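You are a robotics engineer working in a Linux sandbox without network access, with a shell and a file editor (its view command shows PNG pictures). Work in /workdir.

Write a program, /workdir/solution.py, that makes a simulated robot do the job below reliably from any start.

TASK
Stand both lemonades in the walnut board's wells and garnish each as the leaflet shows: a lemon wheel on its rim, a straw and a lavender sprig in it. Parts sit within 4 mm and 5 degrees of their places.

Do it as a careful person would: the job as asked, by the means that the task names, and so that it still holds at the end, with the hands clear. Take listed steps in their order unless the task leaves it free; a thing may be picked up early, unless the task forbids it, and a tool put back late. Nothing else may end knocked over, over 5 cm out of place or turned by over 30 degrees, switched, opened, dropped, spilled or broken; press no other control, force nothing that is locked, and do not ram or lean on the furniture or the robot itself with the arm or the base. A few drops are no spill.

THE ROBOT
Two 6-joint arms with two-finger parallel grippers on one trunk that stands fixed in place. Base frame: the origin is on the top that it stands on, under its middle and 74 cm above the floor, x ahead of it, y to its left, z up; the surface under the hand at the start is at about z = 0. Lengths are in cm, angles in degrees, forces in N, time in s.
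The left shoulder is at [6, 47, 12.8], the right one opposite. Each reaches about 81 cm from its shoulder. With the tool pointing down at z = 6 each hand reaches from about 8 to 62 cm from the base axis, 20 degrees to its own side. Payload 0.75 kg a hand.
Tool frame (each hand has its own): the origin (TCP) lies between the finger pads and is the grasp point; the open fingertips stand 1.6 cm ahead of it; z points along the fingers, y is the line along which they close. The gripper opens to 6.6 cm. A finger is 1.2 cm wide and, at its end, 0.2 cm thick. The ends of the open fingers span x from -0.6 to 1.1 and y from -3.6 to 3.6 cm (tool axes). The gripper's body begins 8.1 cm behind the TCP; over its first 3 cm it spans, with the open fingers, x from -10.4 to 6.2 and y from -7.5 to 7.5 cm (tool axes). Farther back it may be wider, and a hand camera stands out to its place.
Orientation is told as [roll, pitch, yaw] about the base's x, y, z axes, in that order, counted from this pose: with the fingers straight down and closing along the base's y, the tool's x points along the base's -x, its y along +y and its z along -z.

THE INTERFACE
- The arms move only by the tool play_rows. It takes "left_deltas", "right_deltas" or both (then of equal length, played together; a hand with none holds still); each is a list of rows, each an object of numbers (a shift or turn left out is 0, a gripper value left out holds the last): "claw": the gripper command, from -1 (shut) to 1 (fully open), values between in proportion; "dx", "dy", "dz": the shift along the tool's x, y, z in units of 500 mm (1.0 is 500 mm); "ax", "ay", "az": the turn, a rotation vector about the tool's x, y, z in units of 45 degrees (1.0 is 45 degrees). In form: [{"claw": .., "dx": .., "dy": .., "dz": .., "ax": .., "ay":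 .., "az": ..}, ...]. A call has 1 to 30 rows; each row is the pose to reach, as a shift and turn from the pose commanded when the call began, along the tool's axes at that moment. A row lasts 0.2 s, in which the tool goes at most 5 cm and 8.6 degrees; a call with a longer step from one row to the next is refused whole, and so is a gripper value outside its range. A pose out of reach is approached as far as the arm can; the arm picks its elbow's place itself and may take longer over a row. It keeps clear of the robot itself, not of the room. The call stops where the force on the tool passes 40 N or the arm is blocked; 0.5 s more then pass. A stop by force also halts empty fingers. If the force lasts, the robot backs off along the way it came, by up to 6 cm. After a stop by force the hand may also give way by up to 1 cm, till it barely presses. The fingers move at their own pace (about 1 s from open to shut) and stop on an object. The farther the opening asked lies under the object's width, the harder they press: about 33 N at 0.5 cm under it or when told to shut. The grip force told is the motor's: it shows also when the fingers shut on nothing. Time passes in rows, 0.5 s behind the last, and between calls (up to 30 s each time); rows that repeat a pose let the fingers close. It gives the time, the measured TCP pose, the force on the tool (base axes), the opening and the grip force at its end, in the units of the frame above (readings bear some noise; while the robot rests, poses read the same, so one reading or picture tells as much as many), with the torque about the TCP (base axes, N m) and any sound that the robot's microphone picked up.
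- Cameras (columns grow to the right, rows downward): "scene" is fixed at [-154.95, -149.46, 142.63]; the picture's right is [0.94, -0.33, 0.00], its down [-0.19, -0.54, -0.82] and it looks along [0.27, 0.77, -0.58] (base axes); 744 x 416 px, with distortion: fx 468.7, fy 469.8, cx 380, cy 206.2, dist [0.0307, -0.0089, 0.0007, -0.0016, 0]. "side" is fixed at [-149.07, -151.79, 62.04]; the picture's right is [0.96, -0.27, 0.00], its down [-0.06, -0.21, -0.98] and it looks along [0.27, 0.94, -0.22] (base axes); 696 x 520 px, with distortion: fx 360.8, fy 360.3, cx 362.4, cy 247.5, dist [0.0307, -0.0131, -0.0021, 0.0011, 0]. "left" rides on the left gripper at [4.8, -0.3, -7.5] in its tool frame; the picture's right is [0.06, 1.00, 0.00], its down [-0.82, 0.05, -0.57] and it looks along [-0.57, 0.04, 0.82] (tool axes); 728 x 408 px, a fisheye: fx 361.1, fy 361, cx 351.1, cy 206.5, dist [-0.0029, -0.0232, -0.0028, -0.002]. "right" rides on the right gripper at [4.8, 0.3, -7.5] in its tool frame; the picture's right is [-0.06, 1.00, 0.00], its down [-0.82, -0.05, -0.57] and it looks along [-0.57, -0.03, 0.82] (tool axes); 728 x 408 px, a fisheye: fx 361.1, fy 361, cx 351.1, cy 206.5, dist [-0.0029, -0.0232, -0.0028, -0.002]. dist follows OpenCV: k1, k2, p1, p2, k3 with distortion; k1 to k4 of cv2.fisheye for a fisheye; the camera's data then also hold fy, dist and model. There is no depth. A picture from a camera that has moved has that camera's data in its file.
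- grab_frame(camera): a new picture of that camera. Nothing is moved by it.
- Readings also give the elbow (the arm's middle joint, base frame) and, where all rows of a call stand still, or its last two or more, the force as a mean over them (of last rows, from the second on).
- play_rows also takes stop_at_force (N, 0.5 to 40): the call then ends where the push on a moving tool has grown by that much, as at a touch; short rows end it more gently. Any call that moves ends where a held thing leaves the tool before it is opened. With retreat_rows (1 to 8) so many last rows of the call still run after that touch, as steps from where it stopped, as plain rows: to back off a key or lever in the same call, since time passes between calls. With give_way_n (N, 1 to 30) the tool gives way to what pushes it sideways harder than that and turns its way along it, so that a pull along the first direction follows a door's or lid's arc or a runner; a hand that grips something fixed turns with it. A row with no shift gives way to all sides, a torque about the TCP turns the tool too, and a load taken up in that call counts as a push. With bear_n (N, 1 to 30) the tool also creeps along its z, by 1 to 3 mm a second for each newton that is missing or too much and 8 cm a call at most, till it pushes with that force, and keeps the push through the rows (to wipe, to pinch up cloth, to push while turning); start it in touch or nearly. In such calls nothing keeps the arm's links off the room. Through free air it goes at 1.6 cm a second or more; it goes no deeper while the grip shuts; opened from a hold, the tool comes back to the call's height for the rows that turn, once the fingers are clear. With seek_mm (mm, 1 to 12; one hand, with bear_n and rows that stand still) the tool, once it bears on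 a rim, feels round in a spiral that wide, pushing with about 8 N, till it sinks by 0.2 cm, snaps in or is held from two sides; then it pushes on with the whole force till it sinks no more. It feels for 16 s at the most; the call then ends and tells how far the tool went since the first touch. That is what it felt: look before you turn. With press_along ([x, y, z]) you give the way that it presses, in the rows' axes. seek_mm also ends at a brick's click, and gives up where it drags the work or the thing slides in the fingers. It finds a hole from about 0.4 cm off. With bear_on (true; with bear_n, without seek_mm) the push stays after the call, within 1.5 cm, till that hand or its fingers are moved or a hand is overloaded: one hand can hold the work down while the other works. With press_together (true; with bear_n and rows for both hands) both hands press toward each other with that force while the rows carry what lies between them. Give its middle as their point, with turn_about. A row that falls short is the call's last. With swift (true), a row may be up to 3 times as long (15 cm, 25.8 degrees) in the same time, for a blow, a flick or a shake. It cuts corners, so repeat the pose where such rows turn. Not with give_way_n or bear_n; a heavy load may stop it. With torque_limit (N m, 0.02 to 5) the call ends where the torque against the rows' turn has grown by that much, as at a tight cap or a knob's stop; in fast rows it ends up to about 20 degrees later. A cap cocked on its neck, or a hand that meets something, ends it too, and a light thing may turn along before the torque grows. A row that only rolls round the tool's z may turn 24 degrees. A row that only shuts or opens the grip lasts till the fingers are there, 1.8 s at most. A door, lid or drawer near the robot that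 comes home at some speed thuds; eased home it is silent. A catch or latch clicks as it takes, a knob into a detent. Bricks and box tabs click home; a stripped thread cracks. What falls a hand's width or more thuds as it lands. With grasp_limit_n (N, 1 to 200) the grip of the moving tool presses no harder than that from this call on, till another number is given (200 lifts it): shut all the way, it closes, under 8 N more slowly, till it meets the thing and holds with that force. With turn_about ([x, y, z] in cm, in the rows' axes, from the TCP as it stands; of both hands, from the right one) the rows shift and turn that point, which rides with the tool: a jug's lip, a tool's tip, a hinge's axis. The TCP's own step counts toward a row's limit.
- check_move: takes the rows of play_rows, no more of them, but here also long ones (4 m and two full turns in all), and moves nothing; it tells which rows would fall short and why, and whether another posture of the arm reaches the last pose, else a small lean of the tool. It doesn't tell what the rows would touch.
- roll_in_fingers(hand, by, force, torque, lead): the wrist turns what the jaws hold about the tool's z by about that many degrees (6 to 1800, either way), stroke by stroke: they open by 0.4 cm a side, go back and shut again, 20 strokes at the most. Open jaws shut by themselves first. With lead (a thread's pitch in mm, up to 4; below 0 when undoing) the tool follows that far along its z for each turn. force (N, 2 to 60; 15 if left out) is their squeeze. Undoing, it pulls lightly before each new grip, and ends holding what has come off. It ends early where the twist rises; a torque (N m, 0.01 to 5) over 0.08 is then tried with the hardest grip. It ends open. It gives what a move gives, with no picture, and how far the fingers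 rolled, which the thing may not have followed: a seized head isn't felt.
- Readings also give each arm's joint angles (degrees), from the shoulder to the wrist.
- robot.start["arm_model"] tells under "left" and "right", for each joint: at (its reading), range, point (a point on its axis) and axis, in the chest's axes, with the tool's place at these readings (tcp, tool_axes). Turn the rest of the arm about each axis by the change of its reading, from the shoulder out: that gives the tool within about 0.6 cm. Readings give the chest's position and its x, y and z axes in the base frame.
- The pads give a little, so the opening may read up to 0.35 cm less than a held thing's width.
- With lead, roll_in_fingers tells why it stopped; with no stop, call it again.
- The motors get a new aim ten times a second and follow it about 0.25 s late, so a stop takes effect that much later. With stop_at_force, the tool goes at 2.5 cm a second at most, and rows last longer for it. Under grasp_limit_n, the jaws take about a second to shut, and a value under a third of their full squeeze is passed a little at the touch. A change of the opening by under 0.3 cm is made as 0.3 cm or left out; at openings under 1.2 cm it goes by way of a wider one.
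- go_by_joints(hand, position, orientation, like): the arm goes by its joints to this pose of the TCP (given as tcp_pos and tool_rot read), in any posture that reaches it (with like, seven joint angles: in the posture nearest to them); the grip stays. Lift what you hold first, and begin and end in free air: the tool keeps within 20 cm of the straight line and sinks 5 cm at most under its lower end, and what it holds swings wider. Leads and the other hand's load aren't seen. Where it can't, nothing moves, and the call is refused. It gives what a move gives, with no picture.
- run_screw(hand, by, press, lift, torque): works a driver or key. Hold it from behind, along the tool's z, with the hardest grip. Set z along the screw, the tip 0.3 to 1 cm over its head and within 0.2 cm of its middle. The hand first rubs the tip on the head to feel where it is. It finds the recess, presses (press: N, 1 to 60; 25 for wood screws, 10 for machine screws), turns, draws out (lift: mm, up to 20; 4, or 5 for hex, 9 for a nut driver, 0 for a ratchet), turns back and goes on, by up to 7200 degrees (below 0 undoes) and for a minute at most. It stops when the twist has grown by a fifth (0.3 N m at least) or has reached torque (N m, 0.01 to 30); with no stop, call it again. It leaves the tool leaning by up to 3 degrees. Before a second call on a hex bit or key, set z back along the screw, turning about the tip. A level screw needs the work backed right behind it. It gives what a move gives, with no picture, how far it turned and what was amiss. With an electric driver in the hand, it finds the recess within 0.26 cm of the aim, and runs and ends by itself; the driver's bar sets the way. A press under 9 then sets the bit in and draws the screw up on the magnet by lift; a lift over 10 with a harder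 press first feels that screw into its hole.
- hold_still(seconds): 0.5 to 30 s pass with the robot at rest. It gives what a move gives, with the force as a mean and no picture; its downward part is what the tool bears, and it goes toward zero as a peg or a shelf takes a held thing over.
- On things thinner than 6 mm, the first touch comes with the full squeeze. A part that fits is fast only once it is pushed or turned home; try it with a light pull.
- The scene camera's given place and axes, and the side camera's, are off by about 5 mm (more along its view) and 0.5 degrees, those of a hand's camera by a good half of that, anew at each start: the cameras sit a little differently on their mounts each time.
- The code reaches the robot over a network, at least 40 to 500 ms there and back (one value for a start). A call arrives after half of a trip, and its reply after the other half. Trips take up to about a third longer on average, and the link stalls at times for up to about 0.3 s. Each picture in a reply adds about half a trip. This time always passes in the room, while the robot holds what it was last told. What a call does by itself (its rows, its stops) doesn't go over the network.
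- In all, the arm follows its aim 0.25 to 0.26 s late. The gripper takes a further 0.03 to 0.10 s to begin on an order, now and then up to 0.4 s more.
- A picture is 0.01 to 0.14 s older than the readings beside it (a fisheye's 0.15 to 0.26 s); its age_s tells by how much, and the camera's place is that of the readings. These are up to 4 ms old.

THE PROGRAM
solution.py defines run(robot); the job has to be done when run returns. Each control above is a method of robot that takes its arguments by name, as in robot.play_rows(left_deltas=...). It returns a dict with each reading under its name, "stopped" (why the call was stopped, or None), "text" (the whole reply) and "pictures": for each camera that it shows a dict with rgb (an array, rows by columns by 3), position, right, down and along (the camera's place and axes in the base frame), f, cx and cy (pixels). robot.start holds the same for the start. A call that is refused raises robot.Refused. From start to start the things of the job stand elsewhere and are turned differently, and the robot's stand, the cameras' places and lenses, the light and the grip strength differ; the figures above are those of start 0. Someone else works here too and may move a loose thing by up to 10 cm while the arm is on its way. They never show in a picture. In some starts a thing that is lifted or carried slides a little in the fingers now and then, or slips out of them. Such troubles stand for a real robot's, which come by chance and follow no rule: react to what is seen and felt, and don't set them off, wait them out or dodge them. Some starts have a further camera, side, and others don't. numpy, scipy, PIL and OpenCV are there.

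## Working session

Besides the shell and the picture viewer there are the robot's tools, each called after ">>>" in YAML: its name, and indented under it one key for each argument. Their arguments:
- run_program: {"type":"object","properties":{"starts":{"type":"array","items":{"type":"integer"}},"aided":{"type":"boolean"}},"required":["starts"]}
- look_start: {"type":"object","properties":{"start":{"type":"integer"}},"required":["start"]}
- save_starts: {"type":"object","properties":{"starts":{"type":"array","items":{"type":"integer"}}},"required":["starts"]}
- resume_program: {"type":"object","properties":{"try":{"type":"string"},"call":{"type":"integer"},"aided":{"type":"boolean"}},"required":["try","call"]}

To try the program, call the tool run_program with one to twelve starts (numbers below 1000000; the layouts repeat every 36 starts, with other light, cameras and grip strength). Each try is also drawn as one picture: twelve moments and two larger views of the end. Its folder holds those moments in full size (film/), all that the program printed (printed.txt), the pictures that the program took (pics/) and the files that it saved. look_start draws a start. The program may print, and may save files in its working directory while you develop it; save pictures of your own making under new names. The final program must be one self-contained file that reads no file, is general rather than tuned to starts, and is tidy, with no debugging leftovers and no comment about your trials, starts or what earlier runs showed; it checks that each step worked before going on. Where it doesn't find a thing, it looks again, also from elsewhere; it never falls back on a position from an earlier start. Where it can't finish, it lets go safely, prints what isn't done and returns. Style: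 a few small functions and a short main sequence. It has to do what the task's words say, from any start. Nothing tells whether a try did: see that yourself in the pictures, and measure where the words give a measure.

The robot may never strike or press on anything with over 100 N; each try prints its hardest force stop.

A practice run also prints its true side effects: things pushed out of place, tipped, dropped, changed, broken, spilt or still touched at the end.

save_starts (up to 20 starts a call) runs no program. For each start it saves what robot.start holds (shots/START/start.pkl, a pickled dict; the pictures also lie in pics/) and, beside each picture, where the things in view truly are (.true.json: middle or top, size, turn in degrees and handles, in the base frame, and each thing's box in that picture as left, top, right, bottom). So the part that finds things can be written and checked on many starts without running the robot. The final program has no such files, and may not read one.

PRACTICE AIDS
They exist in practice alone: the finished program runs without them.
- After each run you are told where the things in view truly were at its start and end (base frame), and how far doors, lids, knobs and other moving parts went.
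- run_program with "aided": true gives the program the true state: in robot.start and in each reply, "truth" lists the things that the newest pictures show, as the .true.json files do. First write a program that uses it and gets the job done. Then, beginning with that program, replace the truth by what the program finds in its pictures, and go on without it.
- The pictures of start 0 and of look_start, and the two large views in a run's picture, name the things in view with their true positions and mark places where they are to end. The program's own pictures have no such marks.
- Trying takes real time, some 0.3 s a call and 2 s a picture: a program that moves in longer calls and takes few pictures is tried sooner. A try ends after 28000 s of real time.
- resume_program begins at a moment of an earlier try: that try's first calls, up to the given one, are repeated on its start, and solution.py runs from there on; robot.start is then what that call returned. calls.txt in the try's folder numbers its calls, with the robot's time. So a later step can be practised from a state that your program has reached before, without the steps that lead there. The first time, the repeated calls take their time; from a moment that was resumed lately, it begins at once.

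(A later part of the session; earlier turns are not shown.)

```bash
cd /workdir; cat src/e_plan.py src/f_cell.py
```

```text
# ---------------------------------------------------------------- planning
# An obstacle is a set of upright cylinders, one a row: [x, y, radius, bottom, top].

TABLE = np.array([[0, 0, 300, -50, 0.0]])
MAST = np.array([[0, 0, 5.2, 0, 12]] + [[2.8 - 0.35 * z, 0, 3.2, z, z + 4] for z in range(12, 70, 4)])
ARM_BASES = np.array([[x, y, radius, 0, top] for x, radius, top in ((6, 8, 17.0), (-7, 8, 9)) for y in (47, -47)])
LEAFLET_ZONE = np.array([[131 + 0.7 * z, 0, 100, 0, z + 3] for z in range(0, 25, 4)])
UNSURVEYED = np.array([[0, 0, 300, 0, 23.0]])
EFFORT = np.array([1, 1, 1, 0.15, 0.15, 0.15])  # weights of a pose's parts in the length of a way
RANDOM = np.random.default_rng(1)


def as_obstacle(centres, radii):
    centres, radii = centres.reshape(-1, 3), np.broadcast_to(radii, centres.shape[:-1]).ravel()
    return np.c_[centres[:, :2], radii, centres[:, 2] - radii, centres[:, 2] + radii]


def distance_to(obstacle, points, far=8.0):
    """How far each point is from an obstacle, up to far; below 0 inside it."""
    flat, (ox, oy, radius, bottom, top) = points.reshape(-1, 3), obstacle.T
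    low, high = np.min([ox - radius, oy - radius, bottom], 1) - far, np.max([ox + radius, oy + radius, top], 1) + far
    near = np.flatnonzero(np.all([(flat[:, i] > low[i]) & (flat[:, i] < high[i]) for i in range(3)], 0))
    x, y, z = flat[near].T.astype(np.float32, order="C")
    least, distances = np.full(len(near), far, np.float32), np.full(len(flat), far, np.float32)
    for ox, oy, radius, bottom, top in obstacle.tolist():
        side, over = np.sqrt((x - ox) ** 2 + (y - oy) ** 2) - radius, np.maximum(bottom - z, z - top)
        corner = np.sqrt(np.maximum(side, 0) ** 2 + np.maximum(over, 0) ** 2)
        least = np.minimum(least, corner + np.minimum(np.maximum(side, over), 0))
    distances[near] = least
    return distances.reshape(points.shape[:-1])


def clearance(arm, poses, obstacles, empty=False):
    """How far the arm stays from each obstacle (last axis) at some poses."""
    centres, radii = arm.balls(poses, empty)
    return np.stack([np.min(distance_to(obstacle, centres) - radii, -1) for obstacle in obstacles], -1)


def joint_room(arm, poses):
    """Degrees to the nearest joint limit, or to having the wrist right over the shoulder."""
    q = arm.joints(poses)
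    lean = q[..., 1] + (q[..., 2] + KINK) / 2
    return np.minimum(np.minimum(q - JOINT_LOW, JOINT_HIGH - q).min(-1), 3 * (lean - 12))


def effort(a, b):
    return np.linalg.norm((a - b) * EFFORT, axis=-1)


def routes(arm, goal, obstacles):
    """Corners of clear ways to the goal, ever more roundabout. A load leans no more on the way than at its ends."""
    start = arm.pose
    ends = clearance(arm, np.array([start, goal]), obstacles)
    room = min(0, *joint_room(arm, np.array([start, goal]))) - 1.5

    def cost(paths, shyness=0.15):
        run = np.pad(np.cumsum(effort(paths[:, 1:], paths[:, :-1]), 1), ((0, 0), (1, 0)))[..., None]
        needed, wished = (np.minimum(ends[0] + k * run, ends[1] + k * (run[:, -1:] - run)) for k in (0.15, shyness))
        clear = clearance(arm, paths, obstacles)
        strain = np.maximum(room - joint_room(arm, paths), 0).max(1)
        strain += np.abs(np.diff(arm.joints(paths), axis=1)).max((1, 2)) > 90
        tight = np.maximum(np.minimum(wished, 3) - clear, 0).max(2)
        safe = (strain == 0) & np.all(clear > np.minimum(needed - 0.25, 1.2), (1, 2))
        return run[:, -1, 0] + 30 * tight.max(1) ** 2 + 60 * np.mean(tight, 1) + 20 * strain + 100 * ~safe, safe

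    price, safe = cost(polyline([start, goal], 1, 3)[None])
    if safe[0] and price[0] < effort(start, goal) + 3:
        yield [goal]
    stray = np.array([6, 6, 5, 25, 10, 8]) * ([1, 1, 1, 1, 0, 0] if arm.held else 1)
    for boldness, shyness in ((1, 0.15), (1.5, 0.4), (2, 0.8)):
        lifted = np.linspace(start, goal, 3) + np.multiply.outer([0, 4, 8, 13, 18], [0, 0, 1, 0, 0, 0])[:, None]
        elite = np.vstack([lifted, np.linspace(start, goal, 5)[None, 1:4]])
        for scale in np.geomspace(boldness, 0.12, 9):
            noise = RANDOM.normal(size=(100, 3, 6)) * (RANDOM.random((100, 3, 1)) < 0.6)
            vias = np.vstack([elite, elite[RANDOM.integers(len(elite), size=100)] + noise * stray * scale])
            corners = np.concatenate([np.tile(start, (len(vias), 1, 1)), vias, np.tile(goal, (len(vias), 1, 1))], 1)
            paths = np.linspace(corners[:, :-1], corners[:, 1:], 8, endpoint=False, axis=2).reshape(len(vias), -1, 6)
            elite = vias[np.argsort(cost(np.concatenate([paths, corners[:, -1:]], 1), shyness)[0])[:10]]
        for vias in elite:
            if cost(polyline([start, *vias, goal], 0.8, 3)[None])[1][0]:
                yield [*vias, goal]
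                break


def travel(arm, goals, obstacles):
    """Go to the first of some goals to which there is a clear way, and tell which it was.

    A goal is a pose, or a pose followed by others that the arm must be able to go on to from there.
    """
    for i, (goal, *beyond) in enumerate(map(np.atleast_2d, goals)):
        for corners in routes(arm, goal, obstacles):
            if arm.can_follow(corners + beyond):
                arm.move(*corners, step=2.0 if arm.held else 3.0)
                return i
    raise Trouble(f"the {arm.hand} arm has no clear way to where it is needed")


def travel_to_best(arm, poses, scores, obstacles):
    best = np.argsort(-scores)[[rank for rank in (0, 1, 2, 4, 8, 16, 32, 64, 128) if rank < len(scores)]]
    return best[travel(arm, poses[best], obstacles)]


def run_up(arm, goal, obstacles):
    """A clear pose a little above the goal, from which all joints have to slide, so that none sticks short."""
    poses = goal + np.array([[0, 0, up, yaw, 0, 0] for up in (1.5, 2.5) for yaw in (-6, -3, 0, 3, 6)])
    sliding = np.min(np.abs(arm.joints(poses) - arm.joints(goal)) / FRICTION, 1)
    tight = np.maximum(1.5 - clearance(arm, poses, obstacles), 0).sum(1) + (joint_room(arm, poses) < 0)
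    return poses[[np.argmax(sliding - 10 * tight)]]


def vantages(arm, points, distance, obstacles, screens, count=20000):
    """The present pose and random ones, if clear, from which the hand's camera looks toward some points.

    Gives the poses, the camera's places, and which of the points each one shows.
    """
    eye = View(arm.picture, (np.zeros(3), np.eye(3)), arm.true_mount(), arm.gap)
    pitch, sway = (arm.upright_pitch, [175, 12, 12]) if arm.held else (15, [175, 50, 60])
    angles = RANDOM.uniform(-1, 1, (count, 3)) * sway + [-65 * SIDE[arm.hand], pitch, 0]
    rays = eye.rays(RANDOM.uniform([0.25, 0.1], [0.75, 0.8], (count, 2)) * eye.size)
    target = eye.p + rays * RANDOM.uniform(*distance, (count, 1))
    offsets = np.einsum("nij,nj->ni", axes_of(np.pad(angles, ((0, 0), (3, 0)))), target)
    poses = np.vstack([arm.pose, np.c_[points.mean(0) - offsets, angles]])
    poses = poses[joint_room(arm, poses) > 2]
    poses = poses[clearance(arm, poses, obstacles).min(-1) > 2.5]
    pixels = eye.pixels((points - poses[:, None, :3]) @ axes_of(poses))
    seen = eye.holds(pixels, 14) & eye.shows(pixels)
    keep = np.argsort(-seen.sum(1), kind="stable")[:900]
    poses, seen = poses[keep], seen[keep]
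    eyes = poses[:, :3] + axes_of(poses) @ eye.p
    sights = np.linspace(eyes[:, None], points + 4 * unit(eyes[:, None] - points), 16)
    for screen in screens:
        seen &= distance_to(screen, sights, 0.1).min(0) > 0
    if not seen.any():
        raise Trouble(f"the {arm.hand} hand has nowhere to look from")
    return poses, eyes, seen


# ---------------------------------------------------------------- the work place

LEFT_WELL, RIGHT_WELL = 0, 1
REGIONS = {"left": ((-14, -12), (46, 48)), "right": ((-14, -48), (48, 12))}  # where each hand's things may stand


class Cell:
    """Both arms and all that is known about the things on the table."""

    def __init__(self, robot):
        self.arms = {hand: Arm(robot, hand) for hand in SIDE}
        self.board, self.stock, self.stands = None, [], []
        self.placed, self.verdicts, self.setbacks = {}, {}, Counter()  # by kind and well

    def other(self, arm):
        return next(other for other in self.arms.values() if other is not arm)

    def screens(self, arm, *ignored):
        """What may stand in the line of sight of an arm's camera."""
        other, things = self.other(arm), [self.board, *self.stock, *self.placed.values()]
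        balls = [other.balls(other.pose)] + [thing.balls() for thing in things if thing and thing not in ignored]
        return [MAST, *self.stands, *(as_obstacle(*each) for each in balls)]

    def obstacles(self, arm, *ignored):
        return [TABLE, ARM_BASES, LEAFLET_ZONE, *self.screens(arm, *ignored)]

    def park(self, arm):
        """Take a hand up and to its own side."""
        side = SIDE[arm.hand]
        x, y, yaw, pitch = (27, 25, -40, arm.upright_pitch) if arm.held else (19, 38, -50, 10)
        goals = [np.array([x, y * side, z, yaw * side, pitch, 0.0]) for z in (33, 38)]
        if effort(arm.pose, goals[0]) > 2:
            travel(arm, goals, self.obstacles(arm))

    def rise(self, arm):
        """Take a hand straight up over all things, as far as that goes."""
        goals = [shifted(arm.pose, max(33 - arm.pose[2], 0) * (Z + share * arm.homeward)) for share in (0, 0.3, 0.6)]
        try:
            travel(arm, [goal for goal in goals if joint_room(arm, goal) > 0], self.obstacles(arm))
        except Trouble:
            self.park(arm)

    def disturb(self, well):
        """Work at a glass may have upset its garnish."""
        for kind in (Wheel, Straw, Sprig):
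            self.verdicts.pop((kind, well), None)

    def forget(self, thing):
        self.stock = [other for other in self.stock if other is not thing]
        self.placed = {key: other for key, other in self.placed.items() if other is not thing}

    def note(self, thing):
        """Remember a thing that has left the fingers. Tells if that was at a place of its kind."""
        kind = type(thing)
        for well in (LEFT_WELL, RIGHT_WELL):
            if (kind, well) not in self.placed and (kind is Glass or (Glass, well) in self.placed):
                seat = self.seat(kind, well)
                off = thing.place(0 * Z) - seat.place(0 * Z)
                if np.hypot(*off[:2]) < 2.5:
                    self.placed[kind, well] = thing if off[2] < 0.5 else thing.moved(np.r_[-off[2] * Z, 0, 0, 0])
                    self.disturb(well)
                    return True
        self.stock.append(thing)
        return False

    def offset(self, well, parts):
        """A shift given as (outward, back, up) at a well."""
        return (np.array(parts) * [np.sign(Board.WELLS[well, 0]), -1, 1]) @ self.board.R.T

    def seat(self, kind, well):
        """A thing of a kind in its place."""
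        foot = self.board.place(Board.WELLS[well]) if kind is Glass else self.placed[Glass, well].place(0 * Z)
        return kind(np.r_[foot[:2], Board.FLOOR + kind.GRIP] + self.offset(well, kind.SEAT), self.board.R)


def first_sighting(cell, arm):
    """Look for the board from one high place after another."""
    side = SIDE[arm.hand]
    for pose in ([19, 26, 31, -88, -5, 0], [24, 22, 30, -80, -8, 0], [15, 24, 31, -95, -5, 0], [16, 34, 34, -85, 0, 0]):
        travel(arm, [np.array(pose, float) * [1, side, 1, side, 1, 1]], cell.obstacles(arm) + [UNSURVEYED])
        view = arm.look()
        sighting = sight_board(view, spot_board(view))
        if sighting:
            return view, sighting
    raise Trouble("the board is not to be seen")


def calibrate_arm(cell, arm, sightings, count=9):
    """Photograph the board from postures that differ as much as can be, and fit the arm's errors to that."""
    view, sighting = first_sighting(cell, arm)
    views = []
    for _ in range(2 * count):
        views.append(view)
        if sighting:
            sightings.append((arm, view.q, sighting[1]))
            fit_mount(arm, views)
            cell.board = calibrate(list(cell.arms.values()), sightings, cell.board or sighting[0])
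        if sum(owner is arm for owner, _, _ in sightings) >= count:
            return views
        obstacles = cell.obstacles(arm) + [UNSURVEYED]
        poses, _, seen = vantages(arm, cell.board.place(Board.MARKS), (36, 52), obstacles, cell.screens(arm))
        novelty = np.linalg.norm((arm.joints(poses)[:, None] - [v.q for v in views]) * [2, 1.5, 1, 1, 1, 0.4], axis=-1)
        travel_to_best(arm, poses, novelty.min(1) - 0.3 * effort(arm.pose, poses) + 100 * seen.sum(1), obstacles)
        view = arm.look()
        sighting = sight_board(view, [cell.board] + spot_board(view, 1))
    raise Trouble("the board was seen too seldom to calibrate the arm")


def get_ready(cell):
    """Calibrate both arms and find the things."""
    for arm in cell.arms.values():
        cell.park(arm)
    sightings, taken = [], []
    for arm in cell.arms.values():
        taken += [(arm, view.picture, view.gap) for view in calibrate_arm(cell, arm, sightings)]
        cell.park(arm)
    views = [arm.view_of(picture, gap) for arm, picture, gap in taken]
    for arm in cell.arms.values():
        survey(cell, arm, views)
        cell.park(arm)


def look_round(cell, arm, views):
    """Take a picture, from above all things, of that part of the arm's side which the views show least."""
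    cells = grid(*REGIONS[arm.hand], 5)[1:-1, 1:-1].reshape(-1, 2)
    points = np.c_[cells, RANDOM.uniform(5, 20, len(cells))]
    count = sum(view.shows(view.pixels(points)) * (np.linalg.norm(points - view.p, axis=1) < 50) for view in views)
    obstacles = cell.obstacles(arm) + [UNSURVEYED]
    poses, eyes, seen = vantages(arm, points, (25, 45), obstacles, [], 8000)
    fresh = np.min([np.linalg.norm(eyes - view.p, axis=1) for view in views] + [np.full(len(eyes), 15)], 0)
    travel_to_best(arm, poses, (seen / (1 + count) ** 2).sum(1) * fresh / (60 + effort(arm.pose, poses)), obstacles)
    return arm.look()


def find_stock(cell, kind, views):
    """The things of a kind that wait to be placed, as far as the views show them; and whether these are all."""
    known = [thing for thing in cell.placed.values() if type(thing) is kind]
    found = []
    for fit in spot(kind, views, *REGIONS[kind.HAND]):
        thing = fit.things[0]
        if quality(fit) > 0.3 and all(np.linalg.norm((thing.p - other.p)[:2]) > 3 for other in known + found):
            found.append(thing)
    return found[:2 - len(known)], len(known + found) >= 2


def survey(cell, arm, views=()):
    """Find the things on an arm's side, with as many new pictures as it takes."""
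    views, kinds = list(views), [kind for kind in KINDS if kind.HAND == arm.hand]
    for count in range(1, 11):
        views.append(look_round(cell, arm, views))
        if count >= 3:
            found, complete = zip(*(find_stock(cell, kind, views) for kind in kinds))
            if all(complete):
                break
    cell.stock = [thing for thing in cell.stock if thing.HAND != arm.hand] + sum(found, [])
    cell.stands += [thing.stand()[None] for thing in sum(found, [])]


def find_board(cell, arm):
    """Seek the board anew; what is in place on it goes along with it."""
    obstacles, old = cell.obstacles(arm) + [UNSURVEYED], cell.board
    poses, eyes, seen = vantages(arm, old.place(1.5 * Board.MARKS), (36, 52), obstacles, cell.screens(arm))
    travel_to_best(arm, poses, 30 * seen.sum(1) - angle_between(eyes - old.p, Z), obstacles)
    view = arm.look()
    fits = [measure([view], [guess], [STRAY, spread((2, 2, 0), (0, 0, 5))], (2, 1.2, 0.6, 0.3, 0.2))
            for guess in [old] + spot_board(view)]
    fit = max(fits, key=quality)
    new = Board(fit.things[0].p, about(Z, wrap(bearing(fit.things[0].R[:, 0]), bearing(old.R[:, 0]), 180)))
    if quality(fit) > 0.35 and np.abs(new.place(Board.WELLS) - old.place(Board.WELLS)).max() > 0.7:
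        cell.board = new
        cell.placed = {key: thing.seen_from(old.p, old.R).carried(new.p, new.R) for key, thing in cell.placed.items()}


def search(cell, kind):
    """Look again for the board, and for the things on the side of some kind if none is in that hand."""
    arm = cell.arms[kind.HAND]
    seeker = cell.other(arm) if arm.held else arm
    cell.rise(seeker)
    find_board(cell, seeker)
    if not arm.held:
        survey(cell, arm)
```

```bash
cd /workdir; cat src/g_steps.py src/z_main.py
```

```text
# ---------------------------------------------------------------- measuring from near by

WATCHING = spread(0.35, 0.6)  # a view that the things in it correct


def look_at(cell, arm, things, count=2, keep_off=()):
    """Pictures of some things, from near by and from directions that differ; the newest first.

    Each has as its companion a picture by the other hand.
    """
    marks = [thing.place(thing.marks()) for thing in things]
    obstacles = cell.obstacles(arm) + list(keep_off)
    poses, eyes, seen = vantages(arm, np.vstack(marks), (16, 36), obstacles, cell.screens(arm))
    shares = [part.mean(1) + 0.03 for part in np.split(seen, np.cumsum([len(points) for points in marks])[:-1], 1)]
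    sights = eyes - np.vstack(marks).mean(0)
    worth = np.prod(shares, 0) / np.linalg.norm(sights, axis=1) / (1 + ((angle_between(sights, Z) - 62) / 30) ** 2)
    level = unit(sights * [1, 1, 0])
    apart = np.abs(np.cross(level[:, None], level)[..., 2])
    gain, chosen, views = np.max(worth * apart / (150 + effort(poses[:, None], poses)), 1), [], []
    for _ in range(count):
        chosen.append(travel_to_best(arm, poses, worth * gain / (150 + effort(arm.pose, poses)), obstacles))
        gain = apart[chosen].min(0)
        views.insert(0, arm.look())
        if cell.other(arm).held:
            views[0].companion = cell.other(arm).look()
    return views


def sight(views, thing, prior):
    """Measure a thing as the newest view has it, which comes first."""
    fit = measure(views, [thing], [FIXED] + [STRAY] * (len(views) - 1) + [prior], (1.5, 0.8, 0.4, 0.15, 0.08))
    if quality(fit) < 0.17 or quality(fit, views=0) < 0.12:
        raise Missing(f"the {thing.NAME} is not where it was")
    return fit.things[0]


def compare(cell, well, views, guesses):
    """Measure a thing, from the best of some guesses, together with the board and what else is in place at a well."""
    keys = [(kind, well) for kind in KINDS if cell.verdicts.get((kind, well))]
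    others, watching, prior = [cell.board] + [cell.placed[key] for key in keys], [WATCHING] * len(views), guesses[0].LOOSE
    spreads = [FIXED] + [spread((0.2, 0.2, 0.05), 1.0 * (kind is Wheel)) for kind, _ in keys]
    if len(guesses) > 1:
        near = measure(views, others, watching + spreads).views
        fits = [measure(near, [guess], [FIXED] * len(views) + [prior], (1.2, 0.6, 0.3, 0.15)) for guess in guesses]
        guesses = max(fits, key=quality).things
    fit = measure(views, guesses + others, watching + [prior] + spreads, (1.5, 0.8, 0.4, 0.15, 0.08))
    if quality(fit, 1) < 0.1 and quality(fit, min(len(others), 2)) < 0.15:
        raise Missing("the board is not where it was")
    if quality(fit) < 0.14:
        raise Trouble(f"the {guesses[0].NAME} is not clearly seen at its place")
    cell.placed.update(zip(keys, fit.things[2:]))
    return fit.things[0]


def slide(held, before, after):
    """How far a stick has slid along itself between two pictures by the hand that holds it."""
    cells, slides = grid((-1.5, -2), (1.5, 2), 0.01), []
    for height in (held.LENGTH - 1, held.GRIP - 3.5):
        points = held.place(height * Z) + cells[..., :1] * Y + cells[..., 1:] * held.R[:, 2]
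        old, new = (view.at(held.HUE, view.pixels(view.tool[0] + points @ view.tool[1].T)) for view in (before, after))
        match = cv2.matchTemplate(np.float32(new), np.float32(old[40:-40, 80:-80]), cv2.TM_CCOEFF_NORMED)
        slides.append((np.array(np.unravel_index(np.argmax(match), match.shape)) - (40, 80)) / 100)
    if max(abs(across) for across, _ in slides) > 0.08:
        raise Trouble(f"the {held.NAME} has turned in the fingers")
    return slides[0][1]


def plumb(views, stick, board):
    """Measure a stick in the other hand finely. For its direction, the views' own angles are better than any edges."""
    own, count = views[0].companion, len(views)
    held = stick.seen_from(*own.tool)
    views = [view.moved(np.r_[0, 0, 0, turned_by(own.tool[1] @ view.companion.tool[1].T)]) for view in views]
    fit = measure(views, [stick.bare(), board], [spread(0.35, 0)] * count + [spread(0.2, 1), FIXED], (0.6, 0.4, 0.25, 0.12))
    views = [view.moved(np.r_[0, 0, slide(held, view.companion, own), 0, 0, 0]) for view in fit.views]
    fit = measure(views, fit.things[:1], [spread(0.08, 0.15)] * count + [spread(0.1, 1)], (0.3, 0.15, 0.08, 0.05))
    if np.sqrt(np.diag(fit.covariance)[-3:-1]).max() > 0.3:
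        raise Trouble(f"the {stick.NAME} is not clearly seen beside its glass")
    return type(stick)(fit.things[0].p, fit.things[0].R)


def in_place(cell, thing, well):
    seat, middle = cell.seat(type(thing), well), thing.marks().mean(0)
    angle = angle_between(thing.R[:, 2], Z)
    if isinstance(thing, Wheel):
        angle = np.hypot(angle, wrap(bearing(thing.R[:, 0]) - bearing(seat.R[:, 0]), 0, 180))
    return angle < 4.5 and np.linalg.norm((thing.place(middle) - seat.place(middle)) @ seat.R / thing.LEEWAY) < 1


def inspect(cell, well):
    """Measure the parts at a well that have no verdict, and give them one."""
    kinds = [kind for kind in KINDS if (kind, well) in cell.placed and (kind, well) not in cell.verdicts]
    glass = cell.placed[Glass, well]
    arm = max(cell.arms.values(), key=lambda arm: (not arm.held, np.linalg.norm(arm.tool[0] - glass.p)))
    things = [cell.board if Glass in kinds else glass] + [cell.placed[kind, well] for kind in kinds]
    toppled = np.array([[*glass.p[:2], 4, 14, 18], [*glass.p[:2], 6.5, 18, 25]])
    views = look_at(cell, arm, things, 3, [toppled] if Straw in kinds else []) + [cell.other(arm).look()]
    for kind, thing in zip(kinds, things[1:]):
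        thing = cell.placed[kind, well] = compare(cell, well, views, [thing] + thing.slumped(glass))
        cell.verdicts[kind, well] = in_place(cell, thing, well)
        if cell.verdicts[kind, well] and kind is not Wheel:
            middle = thing.place(thing.marks().mean(0))
            cell.placed[kind, well] = kind(np.r_[middle[:2], cell.seat(kind, well).p[2]], np.eye(3))


# ---------------------------------------------------------------- taking and setting things

PINCH = np.array([0.35, 0, 1.05])  # where the fingers hold a thing, in tool axes


def hand_pose(arm, held, p, R):
    """The tool's pose at which a held thing has its grip point at p and the axes R."""
    axes = R @ held.R.T
    return pose_of(arm.hand, p - axes @ held.p, axes)


def stance(arm, held, thing, way, obstacles, whim=0):
    """From which side the open hand best has hold of a thing, also at some shifts from there. A whim varies the choice.

    Gives how badly that goes, and the thing turned to suit.
    """
    R = thing.R @ about(Z, thing.SPINS)
    poses = hand_pose(arm, held, thing.p, R)
    sweep = np.array([backed(poses, back) for back in (0, 2, 5, 9)] +
                     [shifted(poses, by * [1, 1, share]) for by in way for share in (0.3, 0.6, 1)])
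    clear, room = clearance(arm, sweep, obstacles, empty=True).min(0), joint_room(arm, sweep).min(0)
    cost = np.sum(np.maximum(3 - clear, 0) ** 2, -1) + 0.02 * np.maximum(15 - room, 0) ** 2
    cost += 1e-4 * np.sum(arm.joints(poses)[:, 3::2] ** 2, -1) + 100 * (clear.min(-1) < 0) + 100 * (room < 1)
    cost += min(whim, 2) * RANDOM.random(len(cost))
    return cost.min(), type(thing)(thing.p, R[np.argmin(cost)])


def grasps_for(cell, arm, thing, well, lift, obstacles):
    """Grasps for both taking a thing and setting it, the best first: cost, the thing in tool axes, the thing turned."""
    seat, grasps = cell.seat(type(thing), well), []
    for pitch in thing.PITCHES:
        held = type(thing)(PINCH, axes_of(np.array([0, 0, 0, 0, pitch, 0.0])).T)
        cost, turned = stance(arm, held, thing, [lift * thing.R[:, 2]], obstacles, cell.setbacks[type(thing), well])
        cost += stance(arm, held, seat, cell.offset(well, seat.STAGES), obstacles)[0]
        grasps.append((cost + 0.05 * abs(pitch - thing.PITCHES[0]), held, turned))
    return sorted(grasps, key=lambda grasp: grasp[0])


def close_in(arm, held, thing, views, prior):
    """Bring the open fingers round a thing, measuring it anew on the way, and grip it."""
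    for back in (4.5, 2, 0):
        views = [arm.look()] + views
        thing = sight(views, thing, prior)
        goal = backed(hand_pose(arm, held, thing.p, thing.R), back)
        arm.settle(goal, 0.25 if back else 0.1, tries=4)
        if np.linalg.norm(arm.tool[0] - goal[:3]) > 0.6:
            raise Trouble(f"something keeps the fingers from the {thing.NAME}")
    arm.grip(0, thing.FORCE)
    if not thing.GAPS[0] < arm.gap < thing.GAPS[1]:
        raise Missing(f"the fingers have missed the {thing.NAME}")
    return thing


def take(cell, arm, known, well, lift, prior):
    """Look at a thing, grip it so that it can be set at a well, and lift it."""
    arm.grip(OPEN)
    views = look_at(cell, arm, [known])
    thing = sight(views, known, prior)
    grasps = [grasp for cost, *grasp in grasps_for(cell, arm, thing, well, lift, cell.obstacles(arm, known)) if cost < 100]
    poses = [hand_pose(arm, held, turned.p, turned.R) for held, turned in grasps]
    ways = [(backed(pose, 9), pose, shifted(pose, lift * thing.R[:, 2])) for pose in poses]
    (held, thing), start = grasps[travel(arm, ways, cell.obstacles(arm))], arm.pose
    try:
        thing = close_in(arm, held, thing, views, prior)
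    except Trouble:
        arm.grip(OPEN)
        arm.move(start, step=1)
        raise
    cell.forget(known)
    arm.held, arm.origin = held, (shifted(arm.pose, lift * thing.R[:, 2]), arm.pose)
    arm.move(arm.origin[0], step=0.6)


def pick(cell, kind, well):
    """Take a thing for a well: the one that is there already, with either hand, else the handiest one in stock."""
    if (kind, well) in cell.placed:
        options = [(arm, cell.placed[kind, well]) for arm in cell.arms.values() if not arm.held]
        lift, prior = kind.STAGES[:, 2].max(), kind.LOOSE
        cell.setbacks[kind, well] += 1
        cell.verdicts.pop((kind, well), None)
        cell.disturb(well)
    else:
        options = [(cell.arms[kind.HAND], thing) for thing in cell.stock if type(thing) is kind]
        lift, prior = kind.LIFT, kind.SPREAD
    if not options:
        raise Missing(f"no {kind.NAME} is to be seen")
    for arm, _ in options:
        cell.park(cell.other(arm))
    costs = [grasps_for(cell, arm, thing, well, lift, cell.obstacles(arm, thing))[0][0] for arm, thing in options]
    take(cell, *options[np.argmin(costs)], well, lift, prior)


def let_go(cell, arm):
    cell.note(arm.held.carried(*arm.tool))
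    arm.held = None
    arm.grip(OPEN)
    arm.move(backed(arm.pose, 8), step=0.8)


def put_back(cell, arm):
    """Return a held thing to where it was taken from."""
    travel(arm, arm.origin[:1], cell.obstacles(arm))
    arm.settle(arm.origin[0])
    arm.move(arm.origin[1], step=0.4)
    let_go(cell, arm)


def watch(cell, arm, well, goal):
    """Measure how a glass or wheel sits in the fingers, against its place, with pictures by both hands."""
    thing = arm.held.carried(*arm.tool)
    way = np.vstack([np.linspace(arm.pose, goal, 4), [backed(goal, 8)]])
    base = cell.board if isinstance(thing, Glass) else cell.placed[Glass, well]
    views = look_at(cell, cell.other(arm), [thing, base], 2, [as_obstacle(*arm.balls(way, empty=True))])
    thing = compare(cell, well, views + [views[0].companion], [arm.held.carried(*arm.tool)])
    arm.held = thing.seen_from(*arm.tool)
    return thing


def fit_in(cell, arm, well, pose_at):
    """Lower a glass into its well, or a wheel onto its rim, stage by stage."""
    kind = type(arm.held)
    for stage in kind.STAGES[:-1]:
        arm.settle(pose_at(stage))
        watch(cell, arm, well, pose_at(0 * Z))
        arm.settle(pose_at(stage), 0.07)
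    arm.settle(pose_at(kind.STAGES[-1]), 0.1, tries=3, step=0.5)
    arm.move(pose_at(kind.DROP * Z), step=0.15)
    if not in_place(cell, watch(cell, arm, well, pose_at(0 * Z)), well):
        raise Trouble(f"the {kind.NAME} did not go into its place")


def hold_plumb(cell, arm, goal):
    """Bring a stick to rest at a pose, very nearly upright. Tells if that worked."""
    return arm.settle(goal, np.array([0.12, 0.12, 0.08]), arm.held.LEAN, 25, 0.7, run_up(arm, goal, cell.obstacles(arm)))


def stand_in(cell, arm, well, pose_at):
    """Measure a stick beside its glass, where all of it shows. Then hold it plumb just above the glass's bottom."""
    kind, (_, beside, high, over, low) = type(arm.held), arm.held.STAGES
    arm.settle(pose_at(beside), 0.2)
    views = look_at(cell, cell.other(arm), [arm.held.carried(*arm.tool).bare(), cell.placed[Glass, well]], 6)
    before = views[0].companion
    stick = compare(cell, well, views + [before], [arm.held.carried(*arm.tool)])
    arm.held = plumb(views, stick, cell.board).seen_from(*arm.tool)
    cell.park(cell.other(arm))
    arm.move(pose_at(high), step=1.2)
    arm.settle(pose_at(over), 0.15, tries=3)
    cell.disturb(well)
    arm.settle(pose_at(low), 0.15, tries=3, step=0.6)
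    at_rest = False
    for _ in range(5):
        after = arm.look()
        slid = slide(arm.held, before, after)
        if abs(slid) > 0.05:
            arm.held, before = arm.held.moved(np.r_[slid * arm.held.R[:, 2], 0, 0, 0]), after
        elif at_rest:
            return
        at_rest = hold_plumb(cell, arm, pose_at(kind.DROP * Z))
    raise Trouble(f"the arm does not come to rest with the {kind.NAME} plumb")


def place(cell, arm, well):
    """Bring the held thing to its place and let go of it there; if that goes amiss, lift it clear again."""
    def pose_at(stage):
        return hand_pose(arm, arm.held, cell.seat(kind, well).p + cell.offset(well, stage), axes)

    kind = type(arm.held)
    cell.park(cell.other(arm))
    way, obstacles = cell.offset(well, kind.STAGES), cell.obstacles(arm)
    axes = stance(arm, arm.held, cell.seat(kind, well), way, obstacles, cell.setbacks[kind, well])[1].R
    travel(arm, [[pose_at(stage) for stage in kind.STAGES]], obstacles)
    clear = pose_at(kind.STAGES[:, 2].max() * Z)[2]
    try:
        (stand_in if issubclass(kind, Stick) else fit_in)(cell, arm, well, pose_at)
    except Slipped:
        raise
    except Trouble:
        arm.move(np.r_[arm.pose[:2], clear, arm.pose[3:]], step=0.6)
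        raise
    let_go(cell, arm)


# ---------------------------------------------------------------- the job

# In the leaflet's order; each arm serves the well that is farther from it first.
PARTS = [(Glass, RIGHT_WELL), (Glass, LEFT_WELL), (Wheel, LEFT_WELL), (Wheel, RIGHT_WELL),
         (Straw, LEFT_WELL), (Straw, RIGHT_WELL), (Sprig, RIGHT_WELL), (Sprig, LEFT_WELL)]
PATIENCE = 9  # setbacks after which a part is left as it is


def advance(cell, kind, well):
    """Take the next step toward having one part in its place. Only a sprig may wait in a hand meanwhile."""
    holder = next((arm for arm in cell.arms.values() if type(arm.held) is kind), None)
    loaded = [arm for arm in cell.arms.values() if arm.held]
    if (kind, well) in cell.placed and (kind, well) not in cell.verdicts:
        inspect(cell, well)
    elif holder and (kind, well) not in cell.placed:
        place(cell, holder, well)
    elif holder or any(type(arm.held) is not Sprig for arm in loaded):
        put_back(cell, holder or next(arm for arm in loaded if type(arm.held) is not Sprig))
    elif kind is Straw and (Sprig, well) in cell.placed and not loaded:
        pick(cell, Sprig, well)
    else:
        pick(cell, kind, well)


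def recover(cell, kind, trouble):
    """Find out how things stand after a step has failed."""
    if isinstance(trouble, Slipped):
        arm, thing = trouble.arm, trouble.thing
        arm.grip(OPEN)
        arm.move(backed(arm.pose, 6), step=0.8)
        if not cell.note(thing):
            search(cell, type(thing))
    elif isinstance(trouble, Missing):
        search(cell, kind)


def open_parts(cell):
    """The parts that are not known to be in place and can still be worked on."""
    return [(kind, well) for kind, well in PARTS if not cell.verdicts.get((kind, well))
            and cell.setbacks[kind, well] < PATIENCE and (kind is Glass or cell.verdicts.get((Glass, well)))]


def attempt(step, *arguments):
    """Take a step; gives what went wrong, if anything did."""
    try:
        step(*arguments)
    except Trouble as trouble:
        print(trouble)
        return trouble


def assemble(cell):
    while open_parts(cell):
        kind, well = open_parts(cell)[0]
        trouble = attempt(advance, cell, kind, well)
        if trouble:
            cell.setbacks[kind, well] += 1
            attempt(recover, cell, kind, trouble)


def run(robot):
    cell = Cell(robot)
    for arm in cell.arms.values():
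        attempt(arm.move, shifted(arm.pose, 6 * arm.homeward + (30.5 - arm.pose[2]) * Z))
    if any(attempt(get_ready, cell) is None for _ in range(3)):
        assemble(cell)
        for well in (LEFT_WELL, RIGHT_WELL):
            cell.disturb(well)
        assemble(cell)
    for arm in cell.arms.values():
        if arm.held:
            attempt(put_back, cell, arm)
        attempt(cell.park, arm)
    for kind, well in PARTS:
        if not cell.verdicts.get((kind, well)):
            print(f"Not done: the {('left', 'right')[well]} {kind.NAME} is not seen in its place.")
```

```bash
cd /workdir; ls dev runs | head -150; cat dev/mk.sh; cat dev/devkit.py
```

```text
dev:
ba_fit.py
ba_lens.py
ba_match.py
bench.py
cache.py
data.py
devkit.py
ex_body.py
ex_fric.py
judge.py
lab1.py
lab2.py
lab3.py
lib.py
mk.sh
rec.py
sheet.py
smoke.py
story.py
sub.py
t_body.py
t_body2.py
t_body3.py
t_body4.py
t_body5.py
t_dirs.py
t_falls.py
t_grasp.py
t_lean.py
t_rel.py
t_station.py
t_survey.py
tools_layout.py

runs:
003_start28
004_start0
005_start12
005_start19
005_start2
005_start24
005_start28
005_start6
006_start6
007_start15
008_start3
009_start3
010_start3
011_start3
012_start3
013_start3
014_start3
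015_start0
015_start3
016_start0
017_start0
017_start12
017_start3
017_start6
018_start0
019_start0
019_start3
020_start0
020_start3
021_start0
021_start1
021_start2
021_start3
021_start4
021_start5
021_start7
021_start8
022_start0
022_start2
023_start0
024_start0
024_start3
024_start4
024_start8
025_start0
025_start2
025_start4
025_start8
026_start0
026_start10
026_start11
026_start2
026_start3
026_start4
026_start8
026_start9
027_start3
028_start1
028_start13
028_start14
028_start16
028_start17
028_start18
028_start20
028_start21
028_start4
028_start5
#!/bin/bash
# usage: mk.sh [final | lab.py try call]  -> solution.py, with the dev kit unless final
cd /workdir
if [ "$1" = final ]; then cat src/[a-z]_*.py > solution.py; else cat src/[a-z]_*.py ${1:+dev/$1} dev/devkit.py > solution.py; fi
if [ -n "$2" ]; then echo "SNAP = $(grep "^($3," runs/$2/snaps.txt | tail -1)" >> solution.py; fi
python3 -m py_compile solution.py


# ======== development only
import pickle, time, traceback, io, builtins
np.set_printoptions(precision=2, suppress=True, linewidth=200)
OUT, REC, PICS, CTX, LIMIT = [], [], [], {'t': 0}, 3000
KEY = {'walnut': 'Board', 'slim': 'Glass', 'slit': 'Wheel', 'copper': 'Straw', 'cut': 'Sprig', 'white': 'vase', 'bamboo': 'holder', 'steel': 'dish'}
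MID = dict(Board=.85, Glass=7.5, Wheel=0, Straw=10, Sprig=11.5)
def say(*a):
    s = io.StringIO(); builtins.print(*a, file=s); OUT.append('%4d %5.0f p%-3d ' % (CTX.get('n', 0), CTX.get('t', 0), len(PICS)) + s.getvalue().rstrip())
    open('out.txt', 'a').write(OUT[-1] + '\n')
def print(*a):
    say('**', *a)
class Spy:
    def __init__(s, robot): s.robot, s.start, s.Refused = robot, robot.start, robot.Refused
    def __getattr__(s, name):
        def call(**kw):
            r = getattr(s.robot, name)(**kw); CTX['n'] = CTX.get('n', 0) + 1
            if 'time_s' in r: CTX['t'] = r['time_s']
            if CTX['t'] > LIMIT: raise RuntimeError('time cap')
            if name == 'grab_frame':
                pic = r['pictures'][kw['camera']]; pic['k'], pic['hand'] = len(PICS), kw['camera']
                PICS.append(dict({k: v for k, v in pic.items() if k != 'rgb'}, truth=r.get('truth'), call=CTX['n']))
                for t in r.get('truth') or []:
                    if 'board' in t['name']: CTX['board'] = t
            odd = {k: v for k, v in r.items() if v and ('reach' in k or 'sound' in k or 'short' in k or k == 'stopped' or 'heard' in k or 'micro' in k)}
            if odd and (name != 'check_move' or 'meet the' in r['text']): say('!!', name, str(list(odd.values()))[-130:] if name != 'check_move' else '')
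            return r
        return call
def gauge():
    b, t = CTX['cell'].board, CTX.get('board')
    if b is None or t is None: return None
    a = wrap(bearing(b.R[:, 0]) - t['yaw'], 0, 180); R = about(Z, a)
    return a, R, np.r_[b.p[:2], 0] - R @ np.r_[t['centre'][:2], 0]
def vs_truth(thing, views, g=None):
    name = type(thing).__name__; m = thing.place(MID[name] * Z); g = g or gauge()
    tilt = angle_between(thing.R[:, 2], Z)
    T = [t for v in sorted(views, key=lambda v: -v.picture.get('k', -1))[:3] for t in (PICS[v.picture['k']]['truth'] or []) if KEY.get(t['name'].split()[0]) == name]
    s = f'{name} at {m} tilt {tilt:.2f}' + (' yaw %.1f' % wrap(bearing(thing.R[:, 0]), 90, 180) if name == 'Wheel' else '')
    if not T or not g: return s
    t = min(T, key=lambda t: np.linalg.norm(g[1] @ t['centre'] + g[2] - m).round(0))
    return s + f" | err {m - g[1] @ t['centre'] - g[2]} true tilt {t['tilt']}" + (' yawerr %.1f' % wrap(bearing(thing.R[:, 0]) - t['yaw'] - g[0], 0, 180) if name == 'Wheel' else '')
def _vd(v): return dict(k=v.picture.get('k'), tool=v.tool, p=v.p, R=v.R, gap=v.gap)
def _td(t): return type(t).__name__, t.p, t.R
_measure = measure
def measure(views, things, spreads, *a):
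    fit = _measure(views, things, spreads, *a); CTX['fit'] = fit
    if CTX.get('tag'):
        CTX['last'] = dict(tag=CTX['tag'], call=CTX.get('n'), views=[_vd(v) for v in views], things=[_td(t) for t in things], spreads=spreads, reaches=a, gauge=gauge(), out=[_td(t) for t in fit.things])
    return fit
def _spied(name, f, before=None, after=None):
    def g(*a, **k):
        old = CTX.get('tag'); CTX['tag'] = name
        if before: before(*a, **k)
        r = None
        try:
            r = f(*a, **k); return r
        finally:
            if after: after(r, *a, **k)
            CTX['tag'] = old
    return g
def _report(name):
    def after(r, *a, **k):
        fit = CTX['fit']; REC.append(CTX['last']); n = len(fit.views)
        sd = np.sqrt(np.diag(fit.covariance))[6 * n:6 * n + 6]
        say(f'  {name} #{len(REC) - 1}', vs_truth(fit.things[0], fit.views), '| q', ' '.join('/'.join('%d:%d' % x for x in zip(h, s)) for h, s in zip(fit.hits.T, fit.shown.T)), 'sd %.2f %.2f' % (sd[:3].max(), sd[3:5].max()))
    return after
def _state(a): return f"{a.hand} {a.pose} F {a.reply[a.hand + '_ft_force']} gap {a.gap}"
def _stock(r, cell, *a, **k):
    for t in cell.stock:
        say('  stock', vs_truth(t, [SimpleNamespace(picture=p) for p in PICS if any(KEY.get(x['name'].split()[0]) == type(t).__name__ for x in p['truth'] or [])][-3:]))
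    CTX['ready'] = dict(call=CTX.get('n'), board=_td(cell.board), stock=[_td(t) for t in cell.stock], cal={h: (a.calibration, a.mount, a.given_mount) for h, a in cell.arms.items()})
sight = _spied('sight', sight, after=_report('sight'))
compare = _spied('compare', compare, after=_report('compare'))
get_ready = _spied('ready', get_ready, after=_stock)
advance = _spied("advance", advance, before=lambda cell, kind, well: (snap(cell), say("ADVANCE", kind.__name__, well, {k.__name__[:3] + str(w): int(v) for (k, w), v in cell.verdicts.items() if not v})))
for _n in ('pick', 'place', 'put_back', 'inspect', 'search', 'find_board', 'survey', 'recover'):
    globals()[_n] = _spied(_n, globals()[_n], before=lambda *a, _n=_n, **k: say(' ' + _n.upper()))
def _plumb(r, views, stick, board):
    fit = CTX['fit']; REC.append(dict(CTX['last'], raw=[_vd(v) for v in views], own=[_vd(v.companion) for v in views], stick=_td(stick), board=_td(board))); sd = np.sqrt(np.diag(fit.covariance))[-4:-1]
    say(f'  plumb #{len(REC) - 1}', vs_truth(r, views) if r else '', 'coarse', np.degrees(stick.R[:2, 2]), 'fine', np.degrees(fit.things[0].R[:2, 2]), 'sd', sd, 'q', '/'.join('%d:%d' % x for x in zip(fit.hits[:, 0], fit.shown[:, 0])))
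plumb = _spied('plumb', plumb, after=_plumb)
slide = _spied('slide', slide, after=lambda r, held, a, b: (r is None or abs(r) > .02) and say('  slide', r, 'pics', a.picture['k'], b.picture['k']))
in_place = _spied('in_place', in_place, after=lambda r, cell, t, w: say('  in_place', type(t).__name__, w, 'YES' if r else 'NO', (t.place(t.marks().mean(0)) - cell.seat(type(t), w).place(t.marks().mean(0))) @ cell.board.R))
def _truth_of(t, k):
    T = [x for x in PICS[k]['truth'] or [] if KEY.get(x['name'].split()[0]) == type(t).__name__]; g = gauge()
    if not T or not g: return ''
    m = t.place(MID[type(t).__name__] * Z); x = min(T, key=lambda x: np.linalg.norm(g[1] @ x['centre'] + g[2] - m))
    return f"believed-true {m - g[1] @ x['centre'] - g[2]} true z {x['centre'][2]} tilt {x['tilt']}"
def _release(cell, arm):
    t = arm.held.carried(*arm.tool); REC.append(dict(tag='release', views=[], thing=_td(t), k=len(PICS) - 1, q=arm.q, tool=arm.tool, hand=arm.hand))
    say('  RELEASE', type(t).__name__, arm.hand, 'lean', np.degrees(t.R[:2, 2]), _truth_of(t, -1))
let_go = _spied('let_go', let_go, before=_release)
_grip = Arm.grip
def _spy_grip(s, gap, *a, **k):
    _grip(s, gap, *a, **k); say('  grip', gap, _state(s))
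Arm.grip = _spy_grip
_settle = Arm.settle
def _spy_settle(s, goal, *a, **k):
    n = CTX['n']; r = _settle(s, goal, *a, **k); p, R = s.tool
    say('   settle', CTX['n'] - n, 'ok' if r else 'NO', p - goal[:3], turned_by(R @ axes_of(goal).T), 'F', s.reply[s.hand + '_ft_force']); return r
Arm.settle = _spy_settle
_Cell_init = Cell.__init__
def _spy_init(s, robot): _Cell_init(s, robot); CTX['cell'] = s
Cell.__init__ = _spy_init
_run = run
if "lab" in globals(): _run = lambda robot: lab(restore(robot))
def run(robot):
    t0 = time.time(); c0 = time.process_time()
    try: _run(Spy(robot))
    except Exception: say(traceback.format_exc()); builtins.print('CRASH', OUT[-1][-400:])
    say('real %.0f s cpu %.0f' % (time.time() - t0, time.process_time() - c0))
    pickle.dump(dict(rec=REC, pics=PICS, ready=CTX.get('ready')), open('rec.pkl', 'wb'))
def _snap(cell):
    L = lambda t: (type(t).__name__, t.p.tolist(), t.R.tolist())
    return dict(board=L(cell.board), stock=[L(t) for t in cell.stock], stands=[s.tolist() for s in cell.stands], placed={(k.__name__, w): L(t) for (k, w), t in cell.placed.items()},
                arms={h: (a.calibration.tolist(), [m.tolist() for m in a.mount], [m.tolist() for m in a.given_mount], a.slack.tolist(), a.held and L(a.held), a.origin and [o.tolist() for o in a.origin]) for h, a in cell.arms.items()},
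                verdicts={(k.__name__, w): bool(v) for (k, w), v in cell.verdicts.items()}, setbacks={(k.__name__, w): v for (k, w), v in cell.setbacks.items()}, tboard=CTX.get('board'))
def snap(cell): open('snaps.txt', 'a').write(repr((CTX.get('n', 0), _snap(cell))) + '\n')
def restore(robot):
    T = lambda d: globals()[d[0]](np.array(d[1]), np.array(d[2]))
    CTX['n'], s = SNAP
    robot.start = dict(robot.start, pictures={h: robot.grab_frame(camera=h)['pictures'][h] for h in SIDE})
    cell = Cell(robot); cell.board = T(s['board']); cell.stock = [T(t) for t in s['stock']]; cell.stands = [np.array(x) for x in s['stands']]
    cell.placed = {(globals()[k], w): T(t) for (k, w), t in s['placed'].items()}; CTX['board'] = s['tboard']
    cell.verdicts = {(globals()[k], w): v for (k, w), v in s['verdicts'].items()}; cell.setbacks.update({(globals()[k], w): v for (k, w), v in s['setbacks'].items()})
    for h, a in cell.arms.items():
        c, m, g, sl, held, o = s['arms'][h]; a.origin = o and tuple(map(np.array, o)); a.calibration, a.mount, a.given_mount, a.slack, a.held = np.array(c), tuple(map(np.array, m)), tuple(map(np.array, g)), np.array(sl), held and T(held)
    CTX['ready'] = dict(call=CTX['n'], board=_td(cell.board), stock=[], cal={h: (a.calibration, a.mount, a.given_mount) for h, a in cell.arms.items()})
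    return cell
def true_one(name, near):
    g = gauge(); T = [t for t in PICS[-1]['truth'] if KEY.get(t['name'].split()[0]) == name]
    t = min(T, key=lambda t: np.linalg.norm(g[1] @ t['centre'] + g[2] - near)); return dict(t, at=g[1] @ t['centre'] + g[2])
def scan(arm, pivot, probes=13):
    """The held stick's true direction in tool axes, from where the true tilt's rounding flips."""
    thing = arm.held.carried(*arm.tool); name = type(thing).__name__; foot = thing.place(pivot * Z); R0 = swing(thing.R[:, 2], Z) @ thing.R
    G = grid((-1.5, -1.5), (1.5, 1.5), .02).reshape(-1, 2); post = np.exp(-dot(G, G) / 2); D = turn(np.c_[-G[:, 1], G[:, 0], 0 * G[:, 0]]) @ Z
    Rt = R0 @ arm.held.R.T; D = D @ Rt
    for _ in range(probes):
        mean = post @ G / post.sum(); C = (G - mean).T * post @ (G - mean) / post.sum(); u = np.linalg.eigh(C)[1][:, 1] * RANDOM.choice([-1, 1])
        lean = -mean + .5 * u; R = turn(np.r_[-lean[1], lean[0], 0]) @ R0
        arm.settle(hand_pose(arm, arm.held, foot + (thing.GRIP - pivot) * R[:, 2], R), .2, .12, 3, .3); arm.look()
        t = true_one(name, thing.place(11 * Z))['tilt']; tilt = angle_between(D @ arm.tool[1].T, Z)
        post = post * (.002 + 1 / (1 + np.exp(np.clip((np.abs(tilt - t) - .5) / .015, -50, 50))))
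    mean = post @ G / post.sum(); say('SCAN: true lean when taken for upright', mean, 'sd', np.sqrt(post @ (G - mean) ** 2 / post.sum()))
    d = unit(post @ D); REC.append(dict(tag='scan', d=d, k=len(PICS), views=[])); return d
```

```bash
cd /workdir; cat dev/story.py dev/t_rel.py dev/t_lean.py dev/judge.py dev/sub.py
```

```text
import sys,glob,re
for d in sorted(glob.glob(f'/workdir/runs/{sys.argv[1]}')):
    out=[]
    for l in open(d+'/out.txt'):
        m=re.match(r' *(\d+) +(\d+) p(\d+) +(.*)',l)
        if not m: continue
        t,s=m[2],m[4]
        if s.startswith('ADVANCE'): cur=s.split()[1][:3]+s.split()[2]
        if s.startswith('RELEASE'): out.append(f'{cur}@{t}')
        elif s.startswith('in_place') and ' NO ' in s: out.append('NO:'+s.split()[1][:3]+s.split()[2])
        elif s.startswith('**') and 'Not done' not in s: out.append('<'+re.sub(r'the |lavender |lemon |has |is |its ','',s[3:])[:34]+'>')
        elif s.startswith('SEARCH'): out.append('SEARCH')
        elif s.startswith('PUT_BACK'): out.append('PUTBACK')
    o=[]
    for x in out:
        if o and o[-1][0]==x: o[-1][1]+=1
        else: o.append([x,1])
    print(d.split('_start')[-1]+':',' '.join(x+(f'x{n}' if n>1 else '') for x,n in o),f'END@{t}')
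exec(open('/workdir/dev/rec.py').read())
kind=sys.argv[2] if len(sys.argv)>2 else 'Sprig'
for d in sorted(glob.glob(f'/workdir/runs/{sys.argv[1]}')):
    R=Run(d.split('/')[-1]);b=[t for p in R.pics for t in p['truth'] or [] if 'board' in t['name']][-1]
    for i,r in enumerate(R.rec):
        if r['tag']!='release' or r['thing'][0]!=kind: continue
        t=thing(r['thing']);m=t.place(MID[kind]*Z)
        def tr(k):
            T=[x for x in R.pics[k]['truth'] or [] if KEY.get(x['name'].split()[0])==kind and np.linalg.norm((np.array(x['centre'])-m))<5] if k<len(R.pics) else []
            return min(T,key=lambda x:np.linalg.norm(np.array(x['centre'])-m)) if T else None
        a=tr(r['k']);z=[x for k in range(r['k']+1,r['k']+5) for x in [tr(k)] if x]
        if not a or not z: continue
        p=pose_of(r['hand'],*r['tool']);f=about(Z,-p[3])@(np.array(z[0]['centre'])-a['centre'])
        pl=[x for x in R.rec[:i] if x['tag']=='plumb'][-1];co=thing(pl['stick']);fi=thing(pl['out'][0])
        print(d.split('start')[-1].rjust(2),r['hand'][0],'yaw %4.0f pitch %.0f'%(p[3],p[4]),'z %.2f true %.1f t%d'%(m[2],a['centre'][2],a['tilt']),'lean',np.degrees(about(Z,-p[3])@t.R[:,2])[:2],'gap %.2f'%R.rec[i-1].get('own',[{'gap':0}])[0]['gap'] if R.rec[i-1]['tag']=='plumb' else '','-> t%-2d'%z[0]['tilt'],'fell %4.0f'%bearing(f) if z[0]['tilt'] else 'STANDS')
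exec(open('/workdir/dev/rec.py').read())
for d in sorted(glob.glob(f'/workdir/runs/{sys.argv[1]}')):
    if not os.path.exists(d+'/rec.pkl'): continue
    R=Run(d.split('/')[-1]);b=[t for p in R.pics for t in p['truth'] or [] if 'board' in t['name']][-1];B=about(Z,wrap(b['yaw'],90,180))
    T={int(l.split()[0]):float(l.split()[1]) for l in open(d+'/calls.txt') if l.split()[0].isdigit()}
    for side in (1,-1):
        H=[]
        for p in R.pics:
            S={}
            for t in p['truth'] or []:
                k=KEY.get(t['name'].split()[0]);v=(np.array(t['centre'])-np.r_[b['centre'][:2],0])@B;v=np.array([v[0]*side-6,-v[1],v[2]])
                if k in('Sprig','Straw') and np.hypot(*v[:2])<3.8 and v[2]<13.65: S[k]=(v,t['tilt'],t['yaw'])
            if 'Sprig' in S: H.append((T.get(p['call'],0),S['Sprig'],S.get('Straw')))
        seg=[]
        for t,s,w in H:
            if seg and seg[-1][2][1]==s[1] and np.abs(seg[-1][2][0]-s[0]).max()<.12 and abs(seg[-1][2][2]-s[2])<3: seg[-1][1]=t
            else: seg.append([t,t,s,w])
        for i,(t0,t1,s,w) in enumerate(seg):
            if s[1]<=5 and t1>t0+5 or (i and seg[i-1][2][1]<=5 and seg[i-1][1]>seg[i-1][0]+5 and t0-seg[i-1][1]<200): print(d[-11:],side,'%.0f-%.0f'%(t0,t1),'sprig',s[0].round(1),'t',s[1],'yaw',s[2],'straw',w and w[0].round(1)[:2],w and w[1])
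exec(open('/workdir/dev/rec.py').read())
def last_truth(R):
    """newest sighting of each thing on the board"""
    b=[t for p in R.pics for t in p['truth'] or [] if 'board' in t['name']][-1];B=about(Z,wrap(b['yaw'],90,180));out={}
    for p in R.pics:
        seen={}
        for t in p['truth'] or []:
            k=KEY.get(t['name'].split()[0]);v=(np.array(t['centre'])-np.r_[b['centre'][:2],0])@B
            if k in('Glass','Wheel','Straw','Sprig') and abs(v[0])<12 and abs(v[1])<5 and v[2]<dict(Glass=9.5,Wheel=16.5,Straw=12.5,Sprig=14)[k]:
                s=np.sign(v[0]);out[k,int(s<0)]=(np.array([v[0]*s-6,-v[1],v[2]]),t['tilt'],wrap(t['yaw']-b['yaw'],0,180))
    return out
GOAL=dict(Glass=(0,0,8.3),Wheel=(2.8,0,15.4),Straw=(-.6,.7,12),Sprig=(-.6,-.7,13.5))
if __name__=='__main__':
  for name in sys.argv[1:]:
    for d in sorted(glob.glob(f'/workdir/runs/{name}')):
        if not os.path.exists(d+'/rec.pkl'): continue
        R=Run(d.split('/')[-1]);T=last_truth(R);print(d.split('/')[-1])
        for k in GOAL:
            print('  ',k,*['%s d %.2f t%d%s |'%(np.round(T[k,w][0]-GOAL[k],1),np.linalg.norm(T[k,w][0]-GOAL[k]),T[k,w][1],' y%d'%T[k,w][2] if k=='Wheel' else '') if (k,w) in T else '- |' for w in (0,1)])
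def sub(path, old, new, count=1):
    path='/workdir/'+path;s=open(path).read(); assert s.count(old)>=1, (path, old); open(path,'w').write(s.replace(old,new,count))
```

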